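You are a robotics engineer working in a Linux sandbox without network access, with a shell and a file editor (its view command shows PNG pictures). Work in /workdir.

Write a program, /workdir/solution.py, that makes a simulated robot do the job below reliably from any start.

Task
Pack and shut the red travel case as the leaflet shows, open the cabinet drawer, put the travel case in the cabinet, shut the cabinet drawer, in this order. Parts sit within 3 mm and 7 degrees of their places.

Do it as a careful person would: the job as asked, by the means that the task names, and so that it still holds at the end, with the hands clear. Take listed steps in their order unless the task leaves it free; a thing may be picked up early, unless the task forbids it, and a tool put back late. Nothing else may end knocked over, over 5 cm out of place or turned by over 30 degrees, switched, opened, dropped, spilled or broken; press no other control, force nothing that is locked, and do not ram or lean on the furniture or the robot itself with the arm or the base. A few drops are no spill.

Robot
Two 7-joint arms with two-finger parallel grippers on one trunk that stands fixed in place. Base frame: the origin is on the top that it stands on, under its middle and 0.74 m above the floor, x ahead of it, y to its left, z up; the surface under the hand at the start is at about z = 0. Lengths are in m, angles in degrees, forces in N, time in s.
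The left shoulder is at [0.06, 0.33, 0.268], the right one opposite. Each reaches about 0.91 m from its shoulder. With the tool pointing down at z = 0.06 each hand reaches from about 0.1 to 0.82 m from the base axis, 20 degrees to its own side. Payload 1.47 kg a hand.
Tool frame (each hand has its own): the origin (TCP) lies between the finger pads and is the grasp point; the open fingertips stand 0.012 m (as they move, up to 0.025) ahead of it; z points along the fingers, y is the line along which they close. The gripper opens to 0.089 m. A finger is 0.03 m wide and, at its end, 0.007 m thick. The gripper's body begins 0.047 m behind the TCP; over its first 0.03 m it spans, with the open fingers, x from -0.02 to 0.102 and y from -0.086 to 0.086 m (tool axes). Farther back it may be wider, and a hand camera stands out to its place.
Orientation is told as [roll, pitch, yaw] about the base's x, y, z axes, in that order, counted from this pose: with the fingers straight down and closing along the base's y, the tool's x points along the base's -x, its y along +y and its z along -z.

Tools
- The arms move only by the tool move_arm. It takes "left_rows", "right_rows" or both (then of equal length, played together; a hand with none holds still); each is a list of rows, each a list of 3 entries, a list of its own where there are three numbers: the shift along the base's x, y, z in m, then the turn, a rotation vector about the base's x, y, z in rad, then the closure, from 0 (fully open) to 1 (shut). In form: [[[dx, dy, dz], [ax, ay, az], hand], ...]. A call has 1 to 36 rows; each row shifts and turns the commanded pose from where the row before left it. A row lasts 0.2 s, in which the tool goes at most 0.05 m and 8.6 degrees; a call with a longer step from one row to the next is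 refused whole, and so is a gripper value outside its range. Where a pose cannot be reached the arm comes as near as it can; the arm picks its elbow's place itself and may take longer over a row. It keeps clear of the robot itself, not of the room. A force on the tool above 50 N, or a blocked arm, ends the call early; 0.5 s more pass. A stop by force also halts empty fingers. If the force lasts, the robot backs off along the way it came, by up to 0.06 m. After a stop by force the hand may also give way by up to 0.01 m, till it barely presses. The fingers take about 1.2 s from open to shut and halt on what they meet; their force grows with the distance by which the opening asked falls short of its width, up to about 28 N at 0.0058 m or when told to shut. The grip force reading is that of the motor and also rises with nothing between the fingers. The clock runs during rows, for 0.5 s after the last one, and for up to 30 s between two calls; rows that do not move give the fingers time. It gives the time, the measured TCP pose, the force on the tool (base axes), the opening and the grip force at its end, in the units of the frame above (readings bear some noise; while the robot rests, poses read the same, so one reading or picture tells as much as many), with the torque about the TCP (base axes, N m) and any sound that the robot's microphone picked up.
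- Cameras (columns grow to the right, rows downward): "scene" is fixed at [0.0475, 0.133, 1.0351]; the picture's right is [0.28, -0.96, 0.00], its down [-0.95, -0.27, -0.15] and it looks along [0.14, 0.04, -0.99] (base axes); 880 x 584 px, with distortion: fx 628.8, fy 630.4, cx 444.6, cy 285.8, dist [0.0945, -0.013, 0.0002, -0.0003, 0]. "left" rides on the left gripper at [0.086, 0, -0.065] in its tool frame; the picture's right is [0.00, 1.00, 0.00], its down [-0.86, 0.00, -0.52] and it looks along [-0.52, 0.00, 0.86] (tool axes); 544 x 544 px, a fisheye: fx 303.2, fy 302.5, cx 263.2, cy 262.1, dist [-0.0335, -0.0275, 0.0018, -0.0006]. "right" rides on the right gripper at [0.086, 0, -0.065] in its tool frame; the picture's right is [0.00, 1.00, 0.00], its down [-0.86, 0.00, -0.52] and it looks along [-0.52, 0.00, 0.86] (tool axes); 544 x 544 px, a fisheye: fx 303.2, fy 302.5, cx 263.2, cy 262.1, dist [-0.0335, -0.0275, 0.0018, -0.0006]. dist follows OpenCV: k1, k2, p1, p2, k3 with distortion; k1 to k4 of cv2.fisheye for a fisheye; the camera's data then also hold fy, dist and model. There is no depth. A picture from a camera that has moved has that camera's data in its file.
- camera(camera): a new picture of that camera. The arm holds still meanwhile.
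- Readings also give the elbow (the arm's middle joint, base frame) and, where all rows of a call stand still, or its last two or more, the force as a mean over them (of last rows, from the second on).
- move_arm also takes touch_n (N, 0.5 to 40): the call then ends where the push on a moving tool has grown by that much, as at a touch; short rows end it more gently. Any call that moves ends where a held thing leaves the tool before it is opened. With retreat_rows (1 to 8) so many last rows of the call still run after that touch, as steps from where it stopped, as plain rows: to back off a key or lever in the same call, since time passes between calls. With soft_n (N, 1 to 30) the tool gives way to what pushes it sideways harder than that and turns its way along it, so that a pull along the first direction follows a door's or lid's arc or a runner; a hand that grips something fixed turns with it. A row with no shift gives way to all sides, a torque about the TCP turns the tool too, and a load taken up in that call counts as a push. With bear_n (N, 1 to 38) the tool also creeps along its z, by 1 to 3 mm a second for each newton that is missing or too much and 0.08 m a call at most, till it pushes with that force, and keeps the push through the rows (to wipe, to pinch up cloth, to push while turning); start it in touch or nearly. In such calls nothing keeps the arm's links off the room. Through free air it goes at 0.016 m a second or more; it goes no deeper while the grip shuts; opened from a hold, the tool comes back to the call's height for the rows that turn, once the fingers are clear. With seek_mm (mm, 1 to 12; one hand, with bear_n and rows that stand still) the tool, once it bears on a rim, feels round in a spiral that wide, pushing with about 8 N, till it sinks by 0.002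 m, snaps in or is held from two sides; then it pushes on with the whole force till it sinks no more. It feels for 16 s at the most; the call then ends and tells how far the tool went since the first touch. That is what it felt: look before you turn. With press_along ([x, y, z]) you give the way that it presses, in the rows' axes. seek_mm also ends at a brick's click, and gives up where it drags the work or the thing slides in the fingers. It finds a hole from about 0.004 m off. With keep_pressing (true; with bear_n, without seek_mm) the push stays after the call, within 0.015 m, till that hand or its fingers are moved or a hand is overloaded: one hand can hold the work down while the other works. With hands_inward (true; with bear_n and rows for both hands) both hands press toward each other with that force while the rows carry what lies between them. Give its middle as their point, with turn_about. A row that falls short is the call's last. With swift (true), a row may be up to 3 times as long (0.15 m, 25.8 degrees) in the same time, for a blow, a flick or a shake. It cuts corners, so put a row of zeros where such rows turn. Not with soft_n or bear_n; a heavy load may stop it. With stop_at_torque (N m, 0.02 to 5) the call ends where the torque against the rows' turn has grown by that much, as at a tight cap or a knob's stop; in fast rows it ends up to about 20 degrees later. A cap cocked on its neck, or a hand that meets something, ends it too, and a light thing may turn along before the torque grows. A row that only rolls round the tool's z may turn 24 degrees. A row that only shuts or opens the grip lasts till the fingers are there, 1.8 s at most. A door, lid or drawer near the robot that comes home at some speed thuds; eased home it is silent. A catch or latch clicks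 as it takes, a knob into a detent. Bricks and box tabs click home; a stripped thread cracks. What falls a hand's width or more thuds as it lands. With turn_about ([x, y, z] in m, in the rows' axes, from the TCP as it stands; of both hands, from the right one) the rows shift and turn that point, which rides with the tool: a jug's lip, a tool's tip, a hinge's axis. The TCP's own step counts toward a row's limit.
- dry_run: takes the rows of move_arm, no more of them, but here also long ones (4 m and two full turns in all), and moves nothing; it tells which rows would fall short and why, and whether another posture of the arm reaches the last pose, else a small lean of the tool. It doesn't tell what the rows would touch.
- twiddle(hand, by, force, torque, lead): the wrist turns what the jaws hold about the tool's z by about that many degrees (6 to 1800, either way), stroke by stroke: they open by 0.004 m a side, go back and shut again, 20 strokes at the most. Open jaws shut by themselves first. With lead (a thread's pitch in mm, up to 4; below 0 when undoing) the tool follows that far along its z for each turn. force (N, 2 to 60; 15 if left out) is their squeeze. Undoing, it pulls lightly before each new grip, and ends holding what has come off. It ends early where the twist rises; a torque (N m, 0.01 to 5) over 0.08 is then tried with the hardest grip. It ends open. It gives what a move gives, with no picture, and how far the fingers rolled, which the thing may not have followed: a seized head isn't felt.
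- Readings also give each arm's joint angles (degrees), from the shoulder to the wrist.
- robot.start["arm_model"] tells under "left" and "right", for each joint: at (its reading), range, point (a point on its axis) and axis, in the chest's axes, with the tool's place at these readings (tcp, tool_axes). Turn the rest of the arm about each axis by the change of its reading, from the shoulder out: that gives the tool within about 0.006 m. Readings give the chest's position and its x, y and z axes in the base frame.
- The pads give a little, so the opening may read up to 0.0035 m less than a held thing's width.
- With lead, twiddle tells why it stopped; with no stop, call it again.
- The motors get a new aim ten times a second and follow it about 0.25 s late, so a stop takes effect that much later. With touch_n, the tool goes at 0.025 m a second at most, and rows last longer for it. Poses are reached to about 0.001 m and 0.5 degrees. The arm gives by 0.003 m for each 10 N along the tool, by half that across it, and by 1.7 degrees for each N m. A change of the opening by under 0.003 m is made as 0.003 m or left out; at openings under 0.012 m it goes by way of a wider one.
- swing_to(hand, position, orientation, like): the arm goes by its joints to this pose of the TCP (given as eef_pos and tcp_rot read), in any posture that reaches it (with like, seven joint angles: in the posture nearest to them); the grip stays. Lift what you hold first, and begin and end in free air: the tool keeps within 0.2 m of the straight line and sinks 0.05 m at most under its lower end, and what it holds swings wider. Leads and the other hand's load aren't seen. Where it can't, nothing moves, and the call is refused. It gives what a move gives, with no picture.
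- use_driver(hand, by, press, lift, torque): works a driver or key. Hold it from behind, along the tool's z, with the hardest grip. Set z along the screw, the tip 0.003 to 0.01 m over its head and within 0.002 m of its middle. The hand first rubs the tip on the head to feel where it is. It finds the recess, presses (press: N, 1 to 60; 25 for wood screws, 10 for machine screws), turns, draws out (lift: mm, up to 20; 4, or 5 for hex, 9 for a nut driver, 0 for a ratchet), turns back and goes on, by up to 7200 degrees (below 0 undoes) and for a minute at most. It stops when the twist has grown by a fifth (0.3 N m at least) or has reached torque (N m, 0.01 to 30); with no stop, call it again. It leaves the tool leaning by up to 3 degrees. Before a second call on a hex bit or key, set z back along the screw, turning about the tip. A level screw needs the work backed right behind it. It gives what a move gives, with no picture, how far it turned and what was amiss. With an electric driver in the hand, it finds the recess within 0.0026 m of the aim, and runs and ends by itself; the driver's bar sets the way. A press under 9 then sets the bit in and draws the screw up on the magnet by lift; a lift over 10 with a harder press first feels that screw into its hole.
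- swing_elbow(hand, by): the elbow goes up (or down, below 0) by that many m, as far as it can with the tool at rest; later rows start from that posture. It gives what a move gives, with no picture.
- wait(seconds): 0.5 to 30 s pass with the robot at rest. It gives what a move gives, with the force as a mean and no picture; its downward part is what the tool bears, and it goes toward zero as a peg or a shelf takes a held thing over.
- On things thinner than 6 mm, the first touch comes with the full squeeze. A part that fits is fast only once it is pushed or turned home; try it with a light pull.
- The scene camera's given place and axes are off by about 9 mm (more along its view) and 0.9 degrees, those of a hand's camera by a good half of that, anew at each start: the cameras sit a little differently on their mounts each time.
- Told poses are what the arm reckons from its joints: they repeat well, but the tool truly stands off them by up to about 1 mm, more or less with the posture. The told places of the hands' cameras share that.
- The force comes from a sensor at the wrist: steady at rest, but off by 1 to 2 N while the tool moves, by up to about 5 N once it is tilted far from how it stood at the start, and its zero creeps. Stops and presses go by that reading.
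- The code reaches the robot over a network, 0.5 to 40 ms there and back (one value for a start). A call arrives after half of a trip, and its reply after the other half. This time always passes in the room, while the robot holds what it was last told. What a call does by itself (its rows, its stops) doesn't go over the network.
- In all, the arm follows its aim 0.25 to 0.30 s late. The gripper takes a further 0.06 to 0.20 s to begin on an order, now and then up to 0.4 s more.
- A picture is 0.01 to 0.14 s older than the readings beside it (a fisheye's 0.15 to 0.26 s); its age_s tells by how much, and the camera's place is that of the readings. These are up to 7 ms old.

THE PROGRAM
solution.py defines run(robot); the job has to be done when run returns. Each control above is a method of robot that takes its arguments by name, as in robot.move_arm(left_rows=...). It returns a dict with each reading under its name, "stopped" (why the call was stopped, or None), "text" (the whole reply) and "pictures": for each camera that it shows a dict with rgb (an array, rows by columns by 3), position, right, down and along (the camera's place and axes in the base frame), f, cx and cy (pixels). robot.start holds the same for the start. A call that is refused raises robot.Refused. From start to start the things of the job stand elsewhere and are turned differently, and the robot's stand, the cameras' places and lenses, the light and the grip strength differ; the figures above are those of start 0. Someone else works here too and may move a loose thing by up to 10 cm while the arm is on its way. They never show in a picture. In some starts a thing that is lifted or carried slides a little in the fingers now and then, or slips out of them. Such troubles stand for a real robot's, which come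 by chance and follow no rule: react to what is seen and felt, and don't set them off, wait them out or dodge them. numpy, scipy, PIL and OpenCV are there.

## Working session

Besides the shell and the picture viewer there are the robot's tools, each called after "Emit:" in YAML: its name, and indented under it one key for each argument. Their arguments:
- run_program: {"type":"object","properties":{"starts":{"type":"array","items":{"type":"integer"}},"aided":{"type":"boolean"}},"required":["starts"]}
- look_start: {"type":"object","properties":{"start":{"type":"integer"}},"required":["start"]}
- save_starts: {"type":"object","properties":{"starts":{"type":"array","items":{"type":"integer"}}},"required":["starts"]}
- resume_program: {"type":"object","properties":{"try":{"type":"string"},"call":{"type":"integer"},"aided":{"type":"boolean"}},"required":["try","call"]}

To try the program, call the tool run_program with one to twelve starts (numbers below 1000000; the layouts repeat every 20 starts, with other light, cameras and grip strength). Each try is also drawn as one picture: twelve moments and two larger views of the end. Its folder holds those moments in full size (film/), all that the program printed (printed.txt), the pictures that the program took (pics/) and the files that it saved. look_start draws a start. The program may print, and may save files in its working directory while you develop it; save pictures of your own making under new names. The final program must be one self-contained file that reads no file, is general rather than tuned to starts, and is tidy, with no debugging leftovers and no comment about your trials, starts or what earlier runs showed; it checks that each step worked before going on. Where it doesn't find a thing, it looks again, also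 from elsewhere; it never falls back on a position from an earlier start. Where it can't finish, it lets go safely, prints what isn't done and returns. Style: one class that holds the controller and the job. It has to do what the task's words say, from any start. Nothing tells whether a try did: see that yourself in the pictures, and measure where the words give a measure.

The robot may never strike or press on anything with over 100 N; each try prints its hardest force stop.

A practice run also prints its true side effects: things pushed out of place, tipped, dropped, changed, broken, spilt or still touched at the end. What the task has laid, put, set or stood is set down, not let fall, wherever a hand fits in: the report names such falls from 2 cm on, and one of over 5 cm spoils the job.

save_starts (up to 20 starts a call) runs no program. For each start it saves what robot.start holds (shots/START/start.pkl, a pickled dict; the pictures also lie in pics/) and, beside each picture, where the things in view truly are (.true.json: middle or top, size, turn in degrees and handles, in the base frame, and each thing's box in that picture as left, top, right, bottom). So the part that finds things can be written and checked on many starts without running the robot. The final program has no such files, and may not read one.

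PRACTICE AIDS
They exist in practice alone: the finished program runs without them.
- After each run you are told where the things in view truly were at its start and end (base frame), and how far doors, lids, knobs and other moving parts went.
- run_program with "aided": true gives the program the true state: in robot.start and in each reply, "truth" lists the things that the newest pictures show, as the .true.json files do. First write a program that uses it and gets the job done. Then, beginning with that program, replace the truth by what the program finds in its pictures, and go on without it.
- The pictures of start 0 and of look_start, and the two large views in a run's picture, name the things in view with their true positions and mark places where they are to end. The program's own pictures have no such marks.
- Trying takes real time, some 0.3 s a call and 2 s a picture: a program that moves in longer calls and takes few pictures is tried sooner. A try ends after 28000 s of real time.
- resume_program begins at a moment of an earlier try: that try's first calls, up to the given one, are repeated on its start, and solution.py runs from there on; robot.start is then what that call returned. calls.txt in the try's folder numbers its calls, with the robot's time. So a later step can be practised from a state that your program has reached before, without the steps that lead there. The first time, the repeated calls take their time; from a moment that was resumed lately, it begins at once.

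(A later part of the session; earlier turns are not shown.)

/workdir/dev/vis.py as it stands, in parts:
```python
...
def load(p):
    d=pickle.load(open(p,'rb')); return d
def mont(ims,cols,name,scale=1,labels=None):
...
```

```bash
cd /workdir && cat dev/plan0.py dev/plan1.py dev/lay.py dev/vis.py
```

```text
import sys; sys.path.insert(0,'dev')
import numpy as np, time
from lay import truth
from scipy.spatial.transform import Rotation
SH={'left':np.array([60.,330,268]),'right':np.array([60.,-330,268])}
def at(thing,x=0,y=0,z=0,yaw=0,pitch=0,roll=0):
    thing=np.asarray(thing,float); a=np.radians(thing[...,2]); c,s=np.cos(a),np.sin(a)
    return np.stack(np.broadcast_arrays(thing[...,0]+c*x-s*y,thing[...,1]+s*x+c*y,z,thing[...,2]+yaw,pitch,roll),-1)
def axes(pose):
    R=Rotation.from_euler('ZYX',pose[...,3:].reshape(-1,3),degrees=True).as_matrix()*[-1,1,-1]
    return R.reshape(pose.shape[:-1]+(3,3))
def by(pose,pt):
    pose=pose.copy(); pose[...,:3]-=axes(pose)@np.array(pt,float); return pose
def local(thing,P):
    a=np.radians(thing[...,2]); c,s=np.cos(a),np.sin(a); x,y=P[...,0]-thing[...,0],P[...,1]-thing[...,1]
    return c*x+s*y,c*y-s*x
unit=lambda v:v/(np.linalg.norm(v,axis=-1,keepdims=True)+1e-9)
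dot=lambda a,b:(a*b).sum(-1)
HAND=np.array([[0,0,8,17],[0,42,-66,30],[0,-42,-66,30],[86,0,-65,21],[0,0,-120,42],[0,0,-180,46],[0,0,-247,50]],float)
def box(thing,P,hx,y0,y1,top):
    x,y=local(thing,P); d=np.stack([abs(x)-hx,np.maximum(y0-y,y-y1),P[...,2]-top+0*x],-1)
    return np.linalg.norm(np.maximum(d,0),axis=-1)+np.minimum(d.max(-1),0)
def gap(P,T,rest=True):
    d=[np.hypot(P[...,0]-x,P[...,1]-y)-r for x,y,r in ((60,330,62),(60,-330,62),(10,0,55))]
    d+=[box(T['cab'],P,129,-94,94,92),box(T['cab'],P,12,-123,0,56)]
    if 'leaf' in T:
        x,y=local(T['leaf'],P); d.append(np.maximum(np.maximum(abs(x)-210,P[...,2]-265),.47*P[...,2]-.88*(y+97)))
    if rest: d.append(box(T['rest'],P,40,-100,100,25))
    return np.min(d,0)
def room(hand,pose,T,rest=True,why=False):
    R=axes(pose); z=R[...,2]; F=pose[...,:3]-246.7*z-SH[hand]; fore=F*[1,1,0]
    for _ in range(5):
        out=unit(fore-dot(fore,z)[...,None]*z); W=F-76*out; d=np.linalg.norm(W,axis=-1)
        rise=np.arcsin(W[...,2]/d)+np.arccos(np.clip((297.7**2+d*d-351.3**2)/(595.4*d),-1,1))
        rad=unit(W*[1,1,0]); E=297.7*(np.cos(rise)[...,None]*rad+np.sin(rise)[...,None]*[0,0,1])
        fore=unit(W-E)-[0,0,.2]
    ang=lambda a,b:np.degrees(np.arccos(np.clip(dot(unit(a),b),-1,1)))
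    P=pose[...,None,:3]+np.einsum('...ij,kj->...ki',R,HAND[:,:3])
    m=[d-140,635-d,2*(175-ang(out,R[...,0])),2*(ang(fore,z)-10),2*(165-ang(fore,z)),(gap(P,T,rest)-HAND[:,3]).min(-1),gap(W+SH[hand],T,rest)-52]
    return np.array(m) if why else np.min(m,0)
def lid(case,a,side):
    A=np.radians(a); u,w=36,-5.2
    return by(at(case,68.7,u*np.cos(A)-w*np.sin(A),13.7+u*np.sin(A)+w*np.cos(A),90*side,side*((54 if side>0 else 38)-a)),[-15*side,0,25.2])
if __name__=='__main__':
  G=np.array([[x,y,a] for x in range(160,401,15) for y in range(-220,181,20) for a in range(-180,180,15)],float)
  for i in range(20):
    T={k:np.r_[v[:2]*1000,v[2]] for k,v in truth(i).items() if k!='knob'}
    t=time.time()
    foot=np.stack([at(G,x,y,0)[:,:3] for x in (-70,0,70) for y in (-57,0,57)],1)
    m=np.minimum(gap(foot,T,False).min(1),box(T['cab'],foot,122,-270,0,92).min(1))-10
    P=[room('left',at(G,-81,0,32,0,-25),T,False)]
    for y in (-40,40): P+=[room('right',at(G,40,y,32),T,False),room('right',at(G,55,y,32,-90),T,False),room('right',at(G,15,y,32,-90),T,False)]
    m=np.minimum(m,np.min(P,0)); s=''
    k=np.argmax(m); s+='pack %3d %s |'%(m[k],G[k])
    for h in SH:
        for side in (1,-1):
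            l=np.minimum(m,np.min([room(h,lid(G,a,side),T,False) for a in (0,25,50,75,97)],0)); k=np.argmax(l)
            s+=' %s%+d %3d %s'%(h[0],side,l[k],G[k].astype(int))
    print(i,s)
from plan0 import *
G=np.array([[x,y,a] for x in range(160,401,10) for y in range(-220,181,10) for a in range(-140,-29,10)],float)
for i in range(20):
    T={k:np.r_[v[:2]*1000,v[2]] for k,v in truth(i).items() if k!='knob'}
    s=''
    foot=np.stack([at(G,x,y,0)[:,:3] for x in (-70,-35,0,35,70) for y in (-57,0,57)],1)
    m0=gap(foot,T,False).min(1)+10
    P=[room('left',at(G,-81,0,32,0,-25),T,False)]
    for y in (-40,40): P+=[room('right',at(G,40,y,32),T,False),room('right',at(G,55,y,32,-90),T,False),room('right',at(G,15,y,32,-90),T,False)]
    m=np.minimum(m0,np.min(P,0)); dr=box(T['cab'],foot,122,-260,0,92).min(1)+15
    for sel in (G[:,2]==-90,G[:,2]<0):
      for side in (1,-1):
        l=np.minimum(m,np.min([room('right',lid(G,a,side),T,False) for a in (0,25,50,75,97)],0))-1000*~sel; k=np.argmax(l)
        s+=' %+d %3d %s%s'%(side,l[k],G[k].astype(int),'D' if dr[k]<25 else ' ')
    print(i,s)
G=np.array([[240,-30,-90.]])
for side in (1,-1):
  for a in (0,50,97): print(room('right',lid(G,a,side),{'cab':np.array([900,900,0.])},False,True).T.round())
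import json,pickle,numpy as np
def truth(i):
    T={}
    for c in ['scene','left','right']:
        for t in json.load(open(f'/workdir/shots/{i}/pics/000_{c}.true.json'))['things']: T[t['name']]=t
    R=lambda a: np.array([[np.cos(np.radians(a)),-np.sin(np.radians(a))],[np.sin(np.radians(a)),np.cos(np.radians(a))]])
    o={}
    c=T['travel case']; o['case']=np.r_[c['centre'][:2]+R(c['yaw'])@[0,.0293],c['yaw']]
    c=T['pocket nail file']; o['rest']=np.r_[c['centre'][:2]+R(c['yaw'])@[0,.016],c['yaw']]
    d=T['cabinet drawer']; ax=np.array(d['axis'][:2]); ax/=np.linalg.norm(ax)
    if 'one drawer cabinet' in T: c=T['one drawer cabinet']; o['cab']=np.r_[c['centre'][:2],c['yaw']]
    else: o['cab']=np.r_[np.array(d['handles'][0][:2])-ax*.111,np.degrees(np.arctan2(ax[1],ax[0]))%360-270]
    o['knob']=np.array(d['handles'][0])
    if 'manicure leaflet' in T: c=T['manicure leaflet']; o['leaf']=np.r_[c['centre'][:2],c['yaw']]
    return o
if __name__=='__main__':
    import cv2,sys
    sys.path.insert(0,'dev'); from vis import mont
    ims=[]
    for i in range(20):
        o=truth(i); im=np.full((270,350,3),255,np.uint8); S=330
        px=lambda P: np.int32(np.c_[180-np.atleast_2d(P)[:,1]*S,250-np.atleast_2d(P)[:,0]*S])
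        def box(p,x0,x1,y0,y1,col,f=True):
            a=np.radians(p[2]); R=np.array([[np.cos(a),-np.sin(a)],[np.sin(a),np.cos(a)]])
            q=px(np.array([[x0,y0],[x1,y0],[x1,y1],[x0,y1]])@R.T+p[:2])
            cv2.fillPoly(im,[q],col) if f else cv2.polylines(im,[q],True,col)
        for v in np.arange(-.5,.8,.1): cv2.line(im,tuple(px([v,-1])[0]),tuple(px([v,1])[0]),(225,225,225)); cv2.line(im,tuple(px([-1,v])[0]),tuple(px([1,v])[0]),(225,225,225))
        box(o['case'],-.07,.07,-.057,.057,(200,0,0)); box(o['case'],-.027,-.017,-.057,.057,(0,0,0))
        box(o['rest'],-.04,.04,-.1,.1,(90,50,30)); box(o['cab'],-.129,.129,-.0935,.0935,(220,120,30)); box(o['cab'],-.12,.12,-.0935-.135,0,(220,120,30),False)
        if 'leaf' in o: box(o['leaf'],-.21,.21,-.0965,.0965,(160,160,160))
        for c,r in (([0,0],.05),([.06,.33],.065),([.06,-.33],.065)): cv2.circle(im,tuple(px(c)[0]),int(r*S),(0,0,0))
        cv2.putText(im,str(i),(3,20),0,.7,(0,0,0),2); cv2.rectangle(im,(0,0),(349,269),(0,0,0)); ims.append(im)
    mont(ims,5,'v/a.png')
import numpy as np, cv2, pickle, glob, json
def load(p):
    d=pickle.load(open(p,'rb')); return d
def mont(ims,cols,name,scale=1,labels=None):
    ims=[im if im.ndim==3 else np.dstack([im]*3) for im in ims]
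    H=max(i.shape[0] for i in ims); W=max(i.shape[1] for i in ims)
    out=[]
    for k,im in enumerate(ims):
        o=np.zeros((H,W,3),np.uint8); o[:im.shape[0],:im.shape[1]]=np.clip(im,0,255)
        if scale!=1: o=cv2.resize(o,None,fx=scale,fy=scale,interpolation=cv2.INTER_CUBIC if scale>1 else cv2.INTER_AREA)
        if labels: cv2.putText(o,str(labels[k]),(3,14),0,0.5,(255,255,0),1)
        out.append(o)
    while len(out)%cols: out.append(out[0]*0)
    m=np.vstack([np.hstack(out[r:r+cols]) for r in range(0,len(out),cols)])
    cv2.imwrite(name,m[:,:,::-1])
from scipy.spatial.transform import Rotation as Rot
def Rz(a): return Rot.from_euler('z',a,degrees=True).as_matrix()
def Ry(a): return Rot.from_euler('y',a,degrees=True).as_matrix()
np.set_printoptions(precision=4,suppress=True,linewidth=200)
def camR(p):
    M=np.array([p['right'],p['down'],p['along']],float); u,_,vt=np.linalg.svd(M); return u@vt
def proj(p,P):
    Q=(np.asarray(P,float)-p['position'])@camR(p).T
    d=p['dist']
    if p['model']=='fisheye':
        r=np.hypot(Q[...,0],Q[...,1])+1e-12; t=np.arctan2(r,Q[...,2]); t2=t*t
        s=t*(1+t2*(d[0]+t2*(d[1]+t2*(d[2]+t2*d[3]))))/r
        x,y=Q[...,0]*s,Q[...,1]*s
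    else:
        a,b=Q[...,0]/Q[...,2],Q[...,1]/Q[...,2]; r2=a*a+b*b; s=1+r2*(d[0]+r2*(d[1]+r2*d[4]))
        x=a*s+2*d[2]*a*b+d[3]*(r2+2*a*a); y=b*s+d[2]*(r2+2*b*b)+2*d[3]*a*b
    return np.stack([p['f']*x+p['cx'],p['fy']*y+p['cy']],-1)
def ray(p,uv):
    uv=np.asarray(uv,float); x=(uv[...,0]-p['cx'])/p['f']; y=(uv[...,1]-p['cy'])/p['fy']; d=p['dist']
    rd=np.hypot(x,y)+1e-12; t=rd.copy()
    for _ in range(20):
        t2=t*t; t=rd/(1+t2*(d[0]+t2*(d[1]+t2*(d[2]+t2*d[3]))))
    return np.stack([x/rd*np.sin(t),y/rd*np.sin(t),np.cos(t)],-1)@camR(p)
def rect(p,o,ex,ey,xr,yr,res):
    xs=np.arange(xr[0],xr[1]+res/2,res); ys=np.arange(yr[0],yr[1]+res/2,res)
    P=np.asarray(o)+xs[None,:,None]*np.asarray(ex)+ys[:,None,None]*np.asarray(ey)
    uv=proj(p,P).astype(np.float32)
    return cv2.remap(p['rgb'],uv[...,0],uv[...,1],cv2.INTER_CUBIC)
```

```bash
cd /workdir && cat dev/fit1.py dev/col.py; cat shots/0/pics/*scene.true.json | head -c 6000
```

```text
import sys; sys.path.insert(0,'dev')
from vis import *
from scipy.optimize import least_squares
from scipy.ndimage import map_coordinates, gaussian_filter, gaussian_filter1d
names=['c%d'%i for i in range(11)]
pics=[load(f'runs/006_start1/{k}.pkl')['pic'] for k in names]
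def corr(p,d):
    q=dict(p); R=camR(p); q['position']=np.array(p['position'])+d[:3]@R/1000
    R2=Rot.from_rotvec(np.radians(d[3:6])).as_matrix().T@R
    q['right'],q['down'],q['along']=R2; return q
G=dict(a=67.5,b0=3.3,b1=54.5,r=7,z1=10,z2=13.3,lx0=-27,lx1=-17,
 w0=15,w1=11,w2=13,w3=12,w4=8,w5=9,t0=10,t1=9,t2=9,t3=10,t4=10,t5=10,y0=12.3,dy=16.5,fb=5,fl=6.7)
def model(g):
    P=[];N=[];K=[]
    def add(c,n,k): P.append(c);N.append(n);K.append(k)
    for s in (1,-1):
        for x in np.linspace(-58,58,24):
            add([[x,s*g['b0'],g['z1']],[x,s*g['b0'],g['z2']]],[0,s,0],0)
            add([[x,s*g['b1'],g['z1']],[x,s*g['b1'],g['z2']]],[0,-s,0],0)
        for y in np.linspace(12,46,12):
            for e in (1,-1): add([[e*g['a'],s*y,g['z1']],[e*g['a'],s*y,g['z2']]],[-e,0,0],0)
    for i in range(6):
        y=(g['y0']+g['dy']*(i-3)) if i>=3 else -(g['y0']+g['dy']*(2-i))
        w=g['w%d'%i]/2;t=g['t%d'%i]; f=g['fb'] if i<3 else g['fl']
        for u in np.linspace(-.5,.5,4):
            add([[g['lx0'],y+u*w,t],[g['lx0'],y+u*w,t-1]],[-1,0,0],1)
            add([[g['lx1'],y+u*w,t],[g['lx1'],y+u*w,t-1]],[1,0,0],1)
            for e in (1,-1): add([[-22+u*5,y+e*w,t],[-22+u*5,y+e*w,f]],[0,e,0],1)
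    return np.array(P,float)/1000,np.array(N,float),np.array(K)
def sil(p,P,N,pose):
    R=Rz(pose[2]); W=P@R.T+[pose[0]/1000,pose[1]/1000,0]; Nw=N@R.T; T=np.cross(Nw,[0,0,1])
    uv=proj(p,W); t=proj(p,W[:,0]+T*1e-3)-uv[:,0]; n=np.c_[-t[:,1],t[:,0]]; n/=np.linalg.norm(n,axis=1)[:,None]
    n*=np.sign(((proj(p,W[:,0]+Nw*1e-3)-uv[:,0])*n).sum(1))[:,None]
    k=np.argmax((uv*n[:,None]).sum(2),1)
    return uv[np.arange(len(k)),k],n
def meas(p,uv,n,K,rng):
    im=p['rgb'].astype(float); ch=[-gaussian_filter(im[...,1],.7),gaussian_filter(im[...,0]-im[...,1],.8)]
    s=np.arange(-rng,rng+.01,.25); q=uv[:,None]+s[None,:,None]*n[:,None]
    v=np.where(K[:,None]==0,map_coordinates(ch[0],[q[...,1],q[...,0]],order=1),map_coordinates(ch[1],[q[...,1],q[...,0]],order=1))
    d=gaussian_filter1d(v,2,axis=1,order=1)*4; k=d.argmax(1); st=d.max(1)
    ok=(k>0)&(k<len(s)-1)&(st>np.where(K==0,10,4))
    return uv+s[k][:,None]*n,ok
keys=list(G)
x0=np.r_[329-29.3*np.sin(np.radians(-35)),-61+29.3*np.cos(np.radians(-35)),-35,[3,-2.8,7.7,-.3,-.15,.1],[G[k] for k in keys]]
x=x0.copy()
for it,rng in enumerate([8,6,4,3,2.5,2,2]):
    g=dict(zip(keys,x[9:])); P,N,K=model(g); obs=[]
    for p in pics:
        uv,n=sil(corr(p,x[3:9]),P,N,x[:3]); m,ok=meas(p,uv,n,K,rng); obs.append((m,n,ok))
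    sig=np.r_[100,100,100,5,5,5,.5,.5,.5,np.full(len(keys),0.01 if it<3 else 2)]
    sig[9+keys.index('z2')]=.01
    def res(x):
        P,N,K=model(dict(zip(keys,x[9:])))
        return np.concatenate([((sil(corr(p,x[3:9]),P,N,x[:3])[0]-m)*n).sum(1)[ok] for p,(m,n,ok) in zip(pics,obs)]+[(x-x0)/sig])
    r=least_squares(res,x,loss='cauchy',f_scale=max(.5,rng/5),max_nfev=8,x_scale=np.minimum(sig,1),diff_step=None); x=r.x
    print(rng,x[:9],np.median(abs(r.fun)),len(r.fun))
print({k:round(float(v),2) for k,v in zip(keys,x[9:])})
P,N,K=model(dict(zip(keys,x[9:])))
ims=[]
for p,(m,n,ok) in zip(pics,obs):
    q=corr(p,x[3:9])
    f=lambda y:((sil(q,P,N,y)[0]-m)*n).sum(1)[ok]
    r=least_squares(f,x[:3],loss='cauchy',f_scale=.5); print(r.x-x[:3],np.median(abs(r.fun)),ok.sum())
    uv,_=sil(q,P,N,x[:3]); im=cv2.resize(p['rgb'],None,fx=3,fy=3,interpolation=cv2.INTER_CUBIC)
    for u in uv: cv2.circle(im,tuple(np.int32(u*3+1.5)),1,(0,255,0),-1)
    ims.append(im[330:1250,300:1350])
mont([ims[2]],1,'v/a.png')
import sys; sys.path.insert(0,'dev')
from vis import *
from lay import truth
S={}
for i in range(20):
    st=load(f'shots/{i}/start.pkl'); o=truth(i)
    for c,p in st['pictures'].items():
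        if c=='scene': continue
        im=cv2.GaussianBlur(p['rgb'].astype(np.float32),(0,0),0.8)
        def samp(P):
            uv=proj(p,P); ok=np.hypot(uv[:,0]-p['cx'],uv[:,1]-p['cy'])<250; ok&=uv[:,1]<300
            u=np.int32(uv[ok]+.5); return im[u[:,1],u[:,0]]
        g=np.array([[x,y,0] for x in np.arange(.1,.6,.02) for y in np.arange(-.5,.6,.02)])
        w=np.median(samp(g),0); S.setdefault('white',[]).append(w[None])
        S.setdefault('table',[]).append(samp(g)/w)
        def add(n,k,pts):
            P=np.array(pts,float)/1000@Rz(o[k][2]).T+[o[k][0],o[k][1],0]; S.setdefault(n,[]).append(samp(P)/w)
        add('case','case',[[x,y,6] for x in range(0,50,8) for y in (-36,-28,-20,20,28,36)])
        add('rest','rest',[[x,y,6] for x in (-25,0,25) for y in (-64,-32,0,32,64)])
        add('cab','cab',[[x,y,92] for x in range(-110,111,20) for y in range(-75,76,15)])
        add('cabf','cab',[[x,-90,z] for x in (-100,-70,-40,40,70,100) for z in (30,50,70)])
for n,v in S.items():
    v=np.vstack(v)+1e-3; L=np.log(v)
    f=np.c_[L[:,0]-L[:,1],L[:,1]-L[:,2],v.max(1)]
    print(n,len(v)); print(np.percentile(f,[2,10,30,50,70,90,98],axis=0).T.round(2))
ims=[]
for i in range(20):
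    st=load(f'shots/{i}/start.pkl')
    if i%3==0: ims+= [st['pictures'][c]['rgb'] for c in ('left','right')]
mont(ims,5,'v/a.png',scale=0.6)
{"time_s": 0.0, "things": [{"name": "travel case", "centre": [0.162, 0.135, 0.007], "size": [0.14, 0.056, 0.013], "yaw": 154.0, "tilt": 0, "foot_top_z": [0.0, 0.013], "box": [423, 285, 502, 368]}, {"name": "knurled cuticle pusher", "centre": [0.143, -0.052, 0.02], "size": [0.08, 0.006, 0.004], "yaw": -118.0, "tilt": 0, "foot_top_z": [0.018, 0.022], "box": [553, 352, 592, 388]}, {"name": "brass ear pick", "centre": [0.228, -0.097, 0.02], "size": [0.074, 0.005, 0.004], "yaw": -118.0, "tilt": 0, "foot_top_z": [0.018, 0.022], "box": [596, 310, 632, 344]}, {"name": "pocket nail file", "centre": [0.172, -0.067, 0.02], "size": [0.08, 0.009, 0.004], "yaw": -118.0, "tilt": 0, "foot_top_z": [0.018, 0.022], "box": [568, 338, 606, 375]}, {"name": "fingernail clipper", "centre": [0.115, -0.037, 0.021], "size": [0.052, 0.01, 0.007], "yaw": -118.0, "tilt": 0, "foot_top_z": [0.018, 0.025], "box": [546, 373, 574, 399]}, {"name": "slant tweezers", "centre": [0.256, -0.112, 0.021], "size": [0.078, 0.008, 0.005], "yaw": -118.0, "tilt": 0, "foot_top_z": [0.018, 0.023], "box": [608, 296, 646, 331]}, {"name": "toenail clipper", "centre": [0.2, -0.082, 0.022], "size": [0.062, 0.012, 0.007], "yaw": -118.0, "tilt": 0, "foot_top_z": [0.018, 0.025], "box": [585, 326, 618, 358]}, {"name": "cabinet drawer", "centre": [0.366, 0.438, 0.034], "handles": [[0.288, 0.462, 0.044]], "moves": "slides", "axis": [-0.95, 0.3, 0.0], "now": 0.0, "shut_open": [0.0, 0.135], "box": [233, 137, 367, 230]}, {"name": "manicure leaflet", "centre": [0.57, 0.03, 0.133], "size": [0.42, 0.193, 0.265], "yaw": -88.0, "tilt": 0, "foot_top_z": [0.0, 0.265], "box": [455, -20, 759, 199]}, {"name":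 "one drawer cabinet", "centre": [0.394, 0.429, 0.046], "size": [0.258, 0.187, 0.092], "yaw": -108.0, "tilt": 0, "foot_top_z": [0.0, 0.092], "box": [220, 34, 427, 225]}, {"name": "toenail clipper elastic", "centre": [0.188, 0.139, 0.008], "moves": "slides", "axis": [0.0, 0.0, 1.0], "now": -0.0, "shut_open": [0.0, 0.004], "box": [459, 304, 470, 315]}, {"name": "slant tweezers elastic", "centre": [0.181, 0.124, 0.007], "moves": "slides", "axis": [0.0, 0.0, 1.0], "now": -0.0, "shut_open": [0.0, 0.004], "box": [467, 312, 477, 321]}, {"name": "fingernail clipper elastic", "centre": [0.174, 0.11, 0.007], "moves": "slides", "axis": [0.0, 0.0, 1.0], "now": -0.0, "shut_open": [0.0, 0.004], "box": [474, 318, 484, 329]}, {"name": "pocket nail file elastic", "centre": [0.163, 0.088, 0.009], "moves": "slides", "axis": [0.0, 0.0, 1.0], "now": -0.0, "shut_open": [0.0, 0.004], "box": [485, 328, 495, 338]}, {"name": "brass ear pick elastic", "centre": [0.156, 0.073, 0.009], "moves": "slides", "axis": [0.0, 0.0, 1.0], "now": -0.0, "shut_open": [0.0, 0.004], "box": [494, 336, 502, 345]}, {"name": "knurled cuticle pusher elastic", "centre": [0.149, 0.058, 0.009], "moves": "slides", "axis": [0.0, 0.0, 1.0], "now": -0.0, "shut_open": [0.0, 0.004], "box": [501, 342, 510, 351]}]}
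```

```bash
cd /workdir && python dev/lay.py && cat dev/e5.py dev/e11.py dev/e12.py dev/e13.py dev/e14.py dev/e15.py
```

```text
def run(robot):
    b=B(robot); h='right'; b.grip[h]=1
    C=np.array([0.3434,-0.0373,0]); cy=-35.2
    cp=lambda x,y,z: C+Rz(cy)@np.array([x,y,z])/1000
    loc=lambda h=h: (Rz(-cy)@(b.pose(h)[0]-C)*1000).round(1)
    def st(tag,h=h,tr=False):
        b.upd(robot.wait(seconds=0.5)); print(tag,loc(h),(Rz(-cy)@b.s[h+'_ft_force']).round(1),end=' ')
        if tr:
            b.pic(h,tag); print([b.T[k].get(j) for k,j in [('travel case','centre'),('brass ear pick','centre'),('brass ear pick elastic','now')]],end='')
        print()
    b.go(h,cp(44,28.8,36),ori(cy,-3),tail=1); b.go(h,cp(44,28.8,30),step=0.0005,touch_n=1); st('touch',tr=True); z=loc()[2]
    b.go(h,cp(44,28.8,z-0.5)); st('press')
    b.go(h,cp(34,28.8,z-0.5),step=0.002); st('slide1',tr=True)
    b.go(h,cp(24,28.8,z-1.0),step=0.002); st('slide2',tr=True)
    b.setgrip(h,0.84); b.go(h,cp(24,28.8,70)); st('up',tr=True); b.setgrip(h,1)
    b.go(h,cp(45,28.8,60),ori(cy-90))
    L='left'
    b.go(L,cp(-85,0,120),ori(cy,-25),g=0.35); b.go(L,cp(-81,0,45),tail=2); b.go(L,cp(-81,0,25),step=0.001,touch_n=3); st('hold',L)
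    b.go(L,b.cmd[L][0]-[0,0,0.0025]); st('hold2',L,True); print(b.s['left_joint angles'])
    b.go(h,cp(52,28.8,32),step=0.01); st('down',tr=True)
    for x in [40,36,33,30,27,24,22]:
        b.go(h,cp(x,28.8,32),step=0.001); st('push%d'%x,tr=x in (33,22))
    b.go(h,cp(26,28.8,60)); b.pic('scene','sc')
def run(robot):
    b=B(robot); h='right'; L='left'
    C=np.array([0.24,-0.03,0]); cy=-90
    cp=lambda x,y,z: C+Rz(cy)@np.array([x,y,z])/1000
    loc=lambda h=h: (Rz(-cy)@(b.pose(h)[0]-C)*1000).round(1)
    def st(tag,h=h,tr=False):
        snd=[l for l in b.s['text'].split('\n') if 'sound' in l or 'hear' in l or 'click' in l or 'thud' in l]
        b.upd(robot.wait(seconds=0.5)); print(tag,loc(h),(Rz(-cy)@b.s[h+'_ft_force']).round(1),(Rz(-cy)@b.s[h+'_wrist_torque']).round(2),b.s[h+'_finger_gap'],snd,end=' ')
        if tr:
            b.pic(h,tag); print([b.T.get(k,{}).get(j) for k,j in [('travel case','centre'),('travel case','yaw'),('travel case lid','now')]],end='')
        print()
    def at(a,up=0):
        A=np.radians(a); u,w=38,8.5-13.7
        R=ori(cy+90,60-a)
        return cp(68.7,u*np.cos(A)-w*np.sin(A),13.7+u*np.sin(A)+w*np.cos(A)+up)-R@[-0.015,0,0.0252],R
    b.go(h,cp(60,40,120),ori(cy+90),g=0.85)
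    b.go(h,*at(0,40)); b.go(h,*at(0,10)); b.go(h,*at(0),step=0.002,touch_n=3); st('near',tr=True); print(b.s['right_joint angles'])
    b.setgrip(h,1); st('pinch')
    for a in range(10,111,10):
        b.go(h,*at(a)); st('a%d'%a,tr=a in (10,30,60,90,110))
    print(b.s['right_joint angles'])
    b.setgrip(h,0.85); st('rel',tr=True)
    p,R=b.cmd[h]
    b.go(h,p-0.04*R[:,2],step=0.005); st('out',tr=True)
    b.go(h,cp(0,-40,120)); b.go(h,cp(0,-40,90),ori(cy+90),g=1); st('over',tr=True); b.go(h,cp(0,-40,30),step=0.002,touch_n=2); st('top',tr=True)
    for i in range(5): b.go(h,b.cmd[h][0]-[0,0,0.0012]); st('press',tr=i in (1,4))
    b.go(h,cp(0,-29,100)); st('shut',tr=True)
def run(robot):
    b=B(robot); h='right'; L='left'
    C=np.array([0.24,-0.03,0]); cy=-90
    cp=lambda x,y,z: C+Rz(cy)@np.array([x,y,z])/1000
    loc=lambda h=h: (Rz(-cy)@(b.pose(h)[0]-C)*1000).round(1)
    def st(tag,h=h,tr=False):
        snd=[l for l in b.s['text'].split('\n') if 'sound' in l or 'hear' in l or 'click' in l or 'thud' in l]
        b.upd(robot.wait(seconds=0.5)); print(tag,loc(h),(Rz(-cy)@b.s[h+'_ft_force']).round(1),(Rz(-cy)@b.s[h+'_wrist_torque']).round(2),b.s[h+'_finger_gap'],snd,end=' ')
        if tr:
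            b.pic(h,tag); print([b.T.get(k,{}).get(j) for k,j in [('travel case','centre'),('travel case','yaw'),('travel case lid','now')]],end='')
        print()
    def at(a,up=0):
        A=np.radians(a); u,w=35,8.5-13.7
        R=ori(cy+90,68-a)
        return cp(68.7,u*np.cos(A)-w*np.sin(A),13.7+u*np.sin(A)+w*np.cos(A)+up)-R@[-0.015,0,0.0252],R
    def low(phi,lean,s):
        R=ori(cy+90,-lean); P=cp(68.7,-56*np.cos(np.radians(phi)),13.7+56*np.sin(np.radians(phi)))
        return P-R@[-0.015,0,0.0252-s/1000],R
    b.go(h,cp(60,40,120),ori(cy+90),g=0.85)
    b.go(h,*at(0,40)); b.go(h,*at(0,10)); b.go(h,*at(0),step=0.002,touch_n=3); st('near',tr=True); print(b.s['right_joint angles'])
    b.setgrip(h,1); st('pinch')
    for a in list(range(8,118,8))+[118]: b.go(h,*at(a))
    st('a118',tr=True)
    b.setgrip(h,0.85); st('rel',tr=True)
    for q in [(56,46,17),(48,38,13),(40,30,10),(30,22,9),(20,15,8),(12,10,7)]:
        b.go(h,*low(*q),step=0.004); st('low%d'%q[0],tr=True)
    p,R=b.cmd[h]
    b.go(h,p+Rz(cy)@[0,-0.008,0],step=0.001); st('out',tr=True)
    b.go(h,b.cmd[h][0]+[0,0,0.04]); b.go(h,cp(0,-40,90),ori(cy+90),g=1); st('over',tr=True); b.go(h,cp(0,-40,40),step=0.002,touch_n=2); st('top',tr=True)
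    for i in range(6): b.go(h,b.cmd[h][0]-[0,0,0.0012]); st('press',tr=i in (1,3,5))
    b.go(h,cp(0,-29,100)); st('shut',tr=True)
    b.go(h,cp(0,20,120),ori(cy+90,20),g=0); st('shut2',tr=True)
    b.go(h,cp(40,-29,100),ori(cy)); st('shut3',tr=True)
def run(robot):
    b=B(robot); h='right'; L='left'
    C=np.array([0.2513,-0.028,0]); cy=-90
    cp=lambda x,y,z: C+Rz(cy)@np.array([x,y,z])/1000
    loc=lambda h=h: (Rz(-cy)@(b.pose(h)[0]-C)*1000).round(1)
    def st(tag,h=h,tr=False):
        snd=[l for l in b.s['text'].split('\n') if 'sound' in l or 'hear' in l or 'click' in l or 'thud' in l]
        b.upd(robot.wait(seconds=0.5)); print(tag,loc(h),(Rz(-cy)@b.s[h+'_ft_force']).round(1),(Rz(-cy)@b.s[h+'_wrist_torque']).round(2),b.s[h+'_finger_gap'],snd,end=' ')
        if tr:
            b.pic(h,tag); print([b.T.get(k,{}).get(j) for k,j in [('travel case','centre'),('travel case','yaw'),('travel case lid','now')]],end='')
        print()
    def back(phi,u=48,w=13):
        A=np.radians(phi)
        return cp(0,-u*np.cos(A)+w*np.sin(A)+7,13.7+u*np.sin(A)+w*np.cos(A)+24.3)
    b.go(h,cp(0,-20,110),ori(cy),g=1); b.go(h,back(50))
    for phi in (40,30,20,10,5): b.go(h,back(phi),step=0.004); st('phi%d'%phi,tr=True)
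    b.go(h,cp(0,-45,60)); b.go(h,cp(0,-45,40),step=0.002,touch_n=2); st('top',tr=True)
    for i in range(6):
        b.go(h,b.cmd[h][0]-[0,0,0.0012]); print(b.s['text'][:100].replace('\n',' | ') if i==0 else '',end=''); st('press',tr=i in (1,3,5))
    b.go(h,cp(0,-29,100)); st('shut',tr=True)
    b.go(h,cp(0,20,120),ori(cy+90,20),g=0); st('shut2',tr=True)
    b.go(h,cp(20,-29,120),ori(cy,25)); st('shut3',tr=True)
    b.go(L,[0.25,0.62,0.33])
    C=np.array([0.416,0.288,0]); cy=-80
    b.go(h,cp(0,-150,200),ori(cy+90,0),g=0.5); b.pic(h,'cab0')
    b.go(h,cp(0,-130,120),ori(cy+90,0)); b.pic(h,'cab1')
    b.go(h,cp(0,-135,80),ori(cy+90,-20)); b.pic(h,'cab2')
    print(b.s['right_joint angles'])
def run(robot):
    b=B(robot); h='right'; L='left'
    C=np.array([0.416,0.288,0]); cy=-80
    cp=lambda x,y,z: C+Rz(cy)@np.array([x,y,z])/1000
    loc=lambda h=h: (Rz(-cy)@(b.pose(h)[0]-C)*1000).round(1)
    def st(tag,h=h,tr=False):
        snd=[l for l in b.s['text'].split('\n') if 'sound' in l or 'hear' in l or 'click' in l or 'thud' in l]
        b.upd(robot.wait(seconds=0.5)); print(tag,loc(h),(Rz(-cy)@b.s[h+'_ft_force']).round(1),(Rz(-cy)@b.s[h+'_wrist_torque']).round(2),b.s[h+'_finger_gap'],snd,end=' ')
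        if tr:
            b.pic(h,tag); print([b.T.get(k,{}).get(j) for k,j in [('one drawer cabinet','centre'),('one drawer cabinet','yaw'),('cabinet drawer','now')]],end='')
        print()
    b.grip[h]=0.5
    R=ori(cy+90,-10)
    b.go(h,cp(0,-116,90),R); b.go(h,cp(0,-116,56),step=0.005); st('near',tr=True); b.setgrip(h,1); st('grip',tr=True)
    for d in (3,10,30,60,90,115): b.go(h,cp(0,-116-d,56),step=0.01); st('d%d'%d,tr=d in (3,60,115))
    r=b.go(h,cp(0,-116-140,56),step=0.003,touch_n=6); st('end',tr=True); print(r['stopped'])
    b.go(h,b.cmd[h][0]+Rz(cy)@[0,0.004,0]); b.setgrip(h,0.5); b.go(h,b.cmd[h][0]+[0,0,0.09]); st('up',tr=True)
    b.go(h,cp(0,-130,190),ori(cy+90,15),g=0); st('in1',tr=True)
    b.go(h,cp(20,-160,190),ori(cy,15)); st('in2',tr=True)
    b.go(h,cp(0,-160,130),ori(cy),g=1); b.go(h,cp(0,-160,70)); b.go(h,cp(0,-160,25),step=0.002,touch_n=2); st('floor')
    b.go(h,b.cmd[h][0]+[0,0,0.01]); b.go(h,cp(0,-230,loc()[2]),step=0.002,touch_n=2); st('front',tr=True)
    b.go(h,cp(0,-160,loc()[2])); b.go(h,cp(0,-160,130))
    print(b.s['right_joint angles']); print(b.s['text'])
def run(robot):
    b=B(robot); h='right'; L='left'
    C=np.array([0.416,0.288,0]); cy=-80
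    cp=lambda x,y,z: C+Rz(cy)@np.array([x,y,z])/1000
    loc=lambda h=h: (Rz(-cy)@(b.pose(h)[0]-C)*1000).round(1)
    def st(tag,h=h,tr=False):
        snd=[l for l in b.s['text'].split('\n') if 'sound' in l or 'hear' in l or 'click' in l or 'thud' in l]
        b.upd(robot.wait(seconds=0.5)); print(tag,loc(h),(Rz(-cy)@b.s[h+'_ft_force']).round(1),(Rz(-cy)@b.s[h+'_wrist_torque']).round(2),b.s[h+'_finger_gap'],snd,end=' ')
        if tr:
            b.pic(h,tag); print([b.T.get(k,{}).get(j) for k,j in [('one drawer cabinet','centre'),('one drawer cabinet','yaw'),('cabinet drawer','now')]],end='')
        print()
    b.grip[h]=1
    b.pic(h)
    for g,z in ((0.28,52),(0.28,58),(0.36,52)):
        b.go(h,cp(0,-163,130),ori(cy),g=g); b.setgrip(h,g); b.go(h,cp(0,-163,90)); b.go(h,cp(0,-163,z),step=0.003,touch_n=2); st('down')
        z=loc()[2]
        b.go(h,cp(0,-130,z),step=0.001,touch_n=1.5); st('cab')
        b.go(h,cp(0,-163,z)); b.go(h,cp(0,-190,z),step=0.001,touch_n=1.5); st('front'); b.go(h,cp(0,-163,z))
    b.go(h,cp(0,-163,130)); P=np.array([0.223,-0.027,0])
    b.go(h,P+[0,0,0.13],ori(-89),g=0.1); b.go(h,P+[0,0,0.045]); b.setgrip(h,0.25); b.go(h,P+[0,0,0.027],step=0.005); b.setgrip(h,1); st('grip',tr=True)
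    b.go(h,P+[0,0,0.125],step=0.02); st('up',tr=True); b.go(h,cp(0,-163,125),ori(cy)); st('over',tr=True); print(b.T['travel case'],b.T['travel case lid'])
    b.go(h,cp(0,-163,65),step=0.01); b.go(h,cp(0,-163,40),step=0.002,touch_n=2); st('down',tr=True); b.setgrip(h,0.28); b.go(h,cp(0,-163,140),step=0.01); st('up2',tr=True); print(b.T['travel case'])
    b.go(h,cp(0,-265,130),ori(cy+90,-10),g=1); b.go(h,cp(0,-280,130)); b.go(h,cp(0,-280,60)); b.go(h,cp(0,-150,60),step=0.01); st('push',tr=True); b.go(h,cp(0,-120,60),step=0.002,touch_n=5); st('shut',tr=True); print(b.s['text'][-400:])
    b.go(h,cp(0,-160,60));b.go(h,cp(0,-160,160))
```

View /workdir/v/a.png

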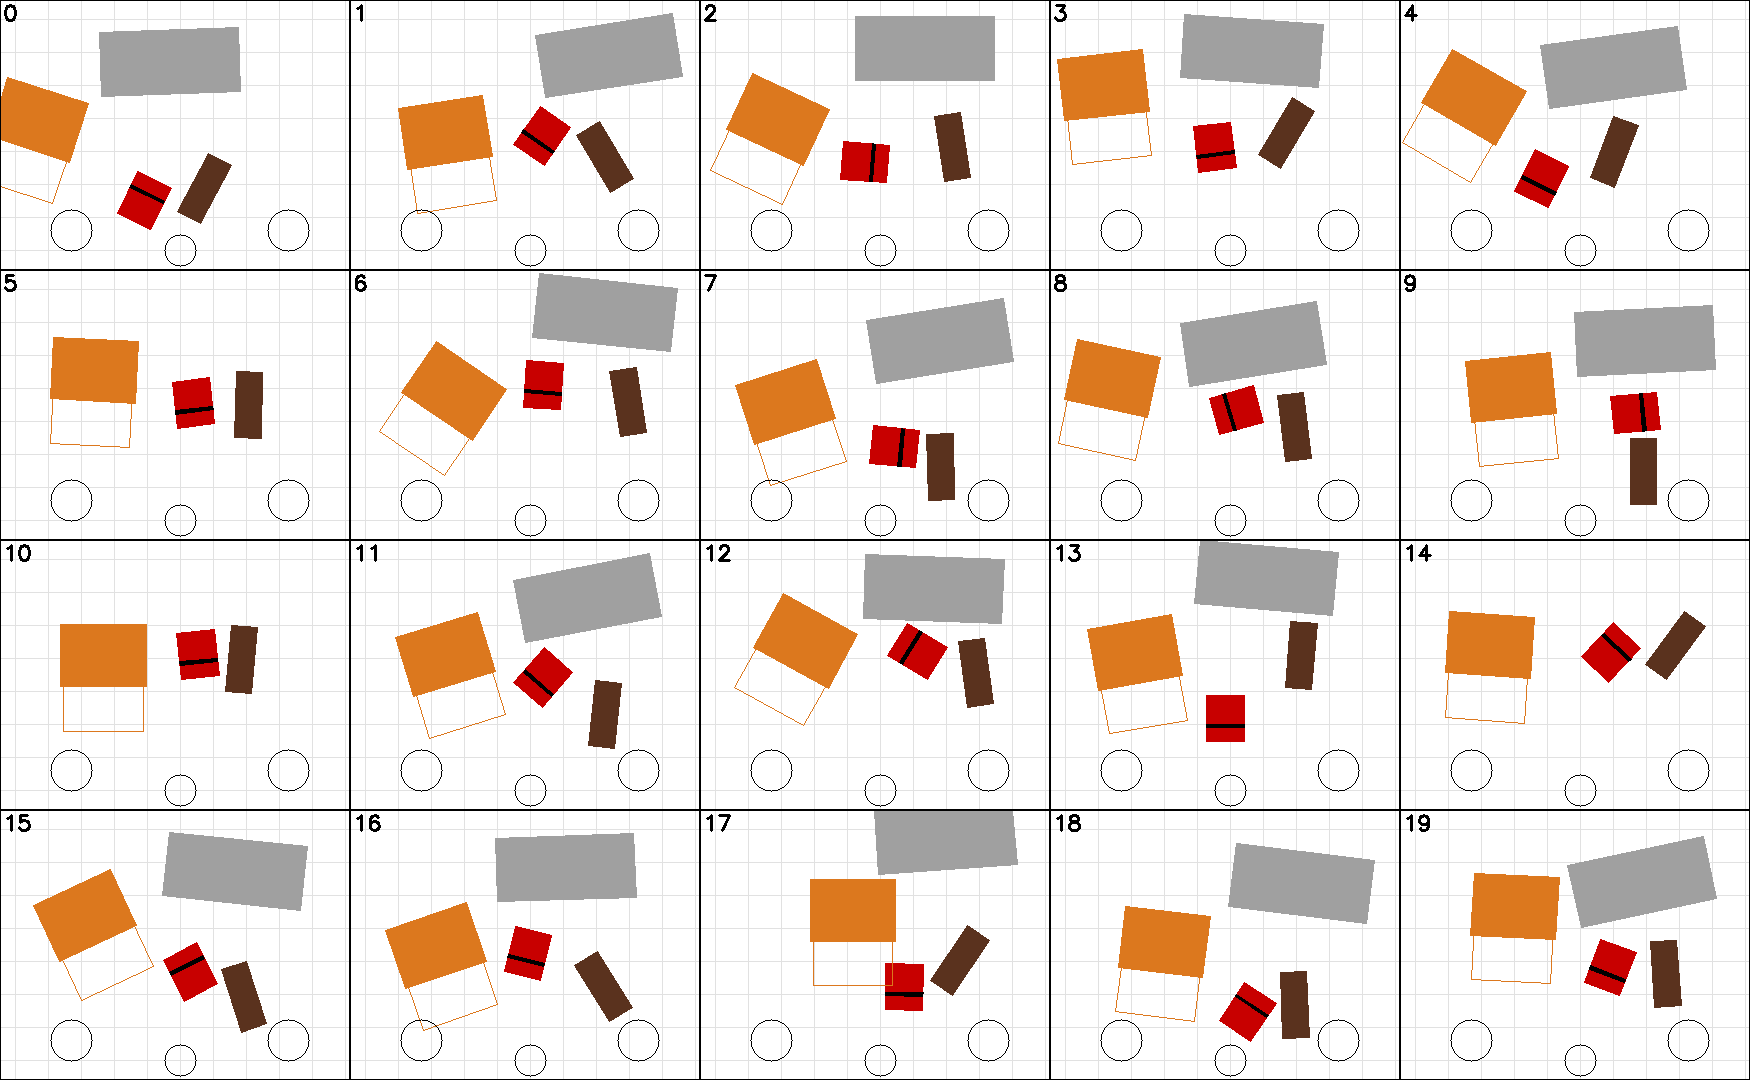

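View /workdir/start0/pics/000_scene.png

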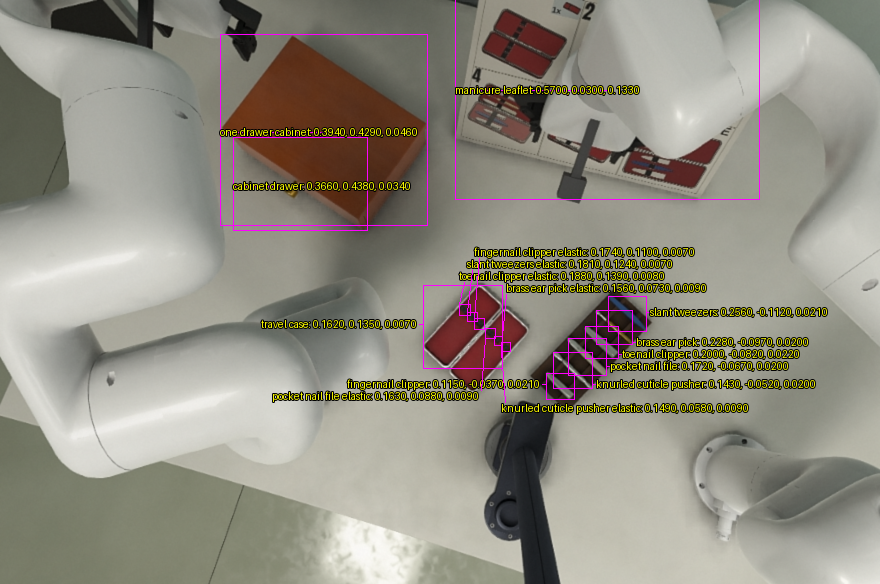

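```bash
cd /workdir && ls runs/004_start1 runs/005_start1 runs/006_start1 runs/007_start1 runs/008_start1 runs/017_start13 runs/018_start13 runs/019_start13 runs/014_start13| tr '\n' ' '; python - <<'E'
import sys; sys.path.insert(0,'dev')
from vis import *
fs=sorted(glob.glob('runs/004_start1/*.pkl'))+sorted(glob.glob('runs/008_start1/*.pkl'))
ims=[];lb=[]
for f in fs:
    d=load(f)
    if 'pic' in d and d['pic']['rgb'].shape[0]==544: ims.append(d['pic']['rgb']); lb.append(f[5:])
mont(ims[:12],4,'v/a.png',scale=0.85,labels=lb)
E
```

```text
runs/004_start1: calls.txt case_far.pkl case_far2.pkl case_far3.pkl case_low.pkl case_obl.pkl case_side.pkl case_top.pkl case_top2.pkl film film.png pics printed.txt rack_a.pkl rack_b.pkl rack_c.pkl rack_d.pkl rack_far.pkl rack_far2.pkl rack_far3.pkl solution.py  runs/005_start1: calls.txt ext1.pkl ext2.pkl ext3.pkl film film.png fing0.pkl fing100.pkl fing50.pkl fing70.pkl fing80.pkl fing90.pkl leaf_2.pkl leaf_3.pkl leaf_4.pkl leaf_5.pkl leaf_6.pkl leaf_6b.pkl leaf_6c.pkl leaf_all.pkl pics printed.txt side0.pkl side1.pkl side2.pkl side3.pkl side4.pkl side5.pkl solution.py  runs/006_start1: c0.pkl c1.pkl c10.pkl c2.pkl c3.pkl c4.pkl c5.pkl c6.pkl c7.pkl c8.pkl c9.pkl calls.txt d0.pkl film film.png g0.pkl g1.pkl g2.pkl g3.pkl g4.pkl pics printed.txt solution.py  runs/007_start1: calls.txt film film.png p0.pkl p2.pkl p4.pkl p6.pkl p8.pkl pics printed.txt solution.py  runs/008_start1: calls.txt down.pkl film film.png hold2.pkl pics printed.txt push22.pkl push33.pkl sc.pkl slide1.pkl slide2.pkl solution.py touch.pkl up.pkl  runs/014_start13: a10.pkl a110.pkl a30.pkl a60.pkl a90.pkl calls.txt film film.png near.pkl out.pkl over.pkl pics press.pkl printed.txt rel.pkl shut.pkl solution.py top.pkl  runs/017_start13: cab0.pkl cab1.pkl cab2.pkl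 calls.txt film film.png phi10.pkl phi20.pkl phi30.pkl phi40.pkl phi5.pkl pics press.pkl printed.txt shut.pkl shut2.pkl shut3.pkl solution.py top.pkl  runs/018_start13: calls.txt d115.pkl d3.pkl d60.pkl end.pkl film film.png front.pkl grip.pkl in1.pkl in2.pkl near.pkl pics printed.txt solution.py up.pkl  runs/019_start13: calls.txt down.pkl film film.png grip.pkl over.pkl pics printed.txt push.pkl shut.pkl solution.py up.pkl up2.pkl 
```

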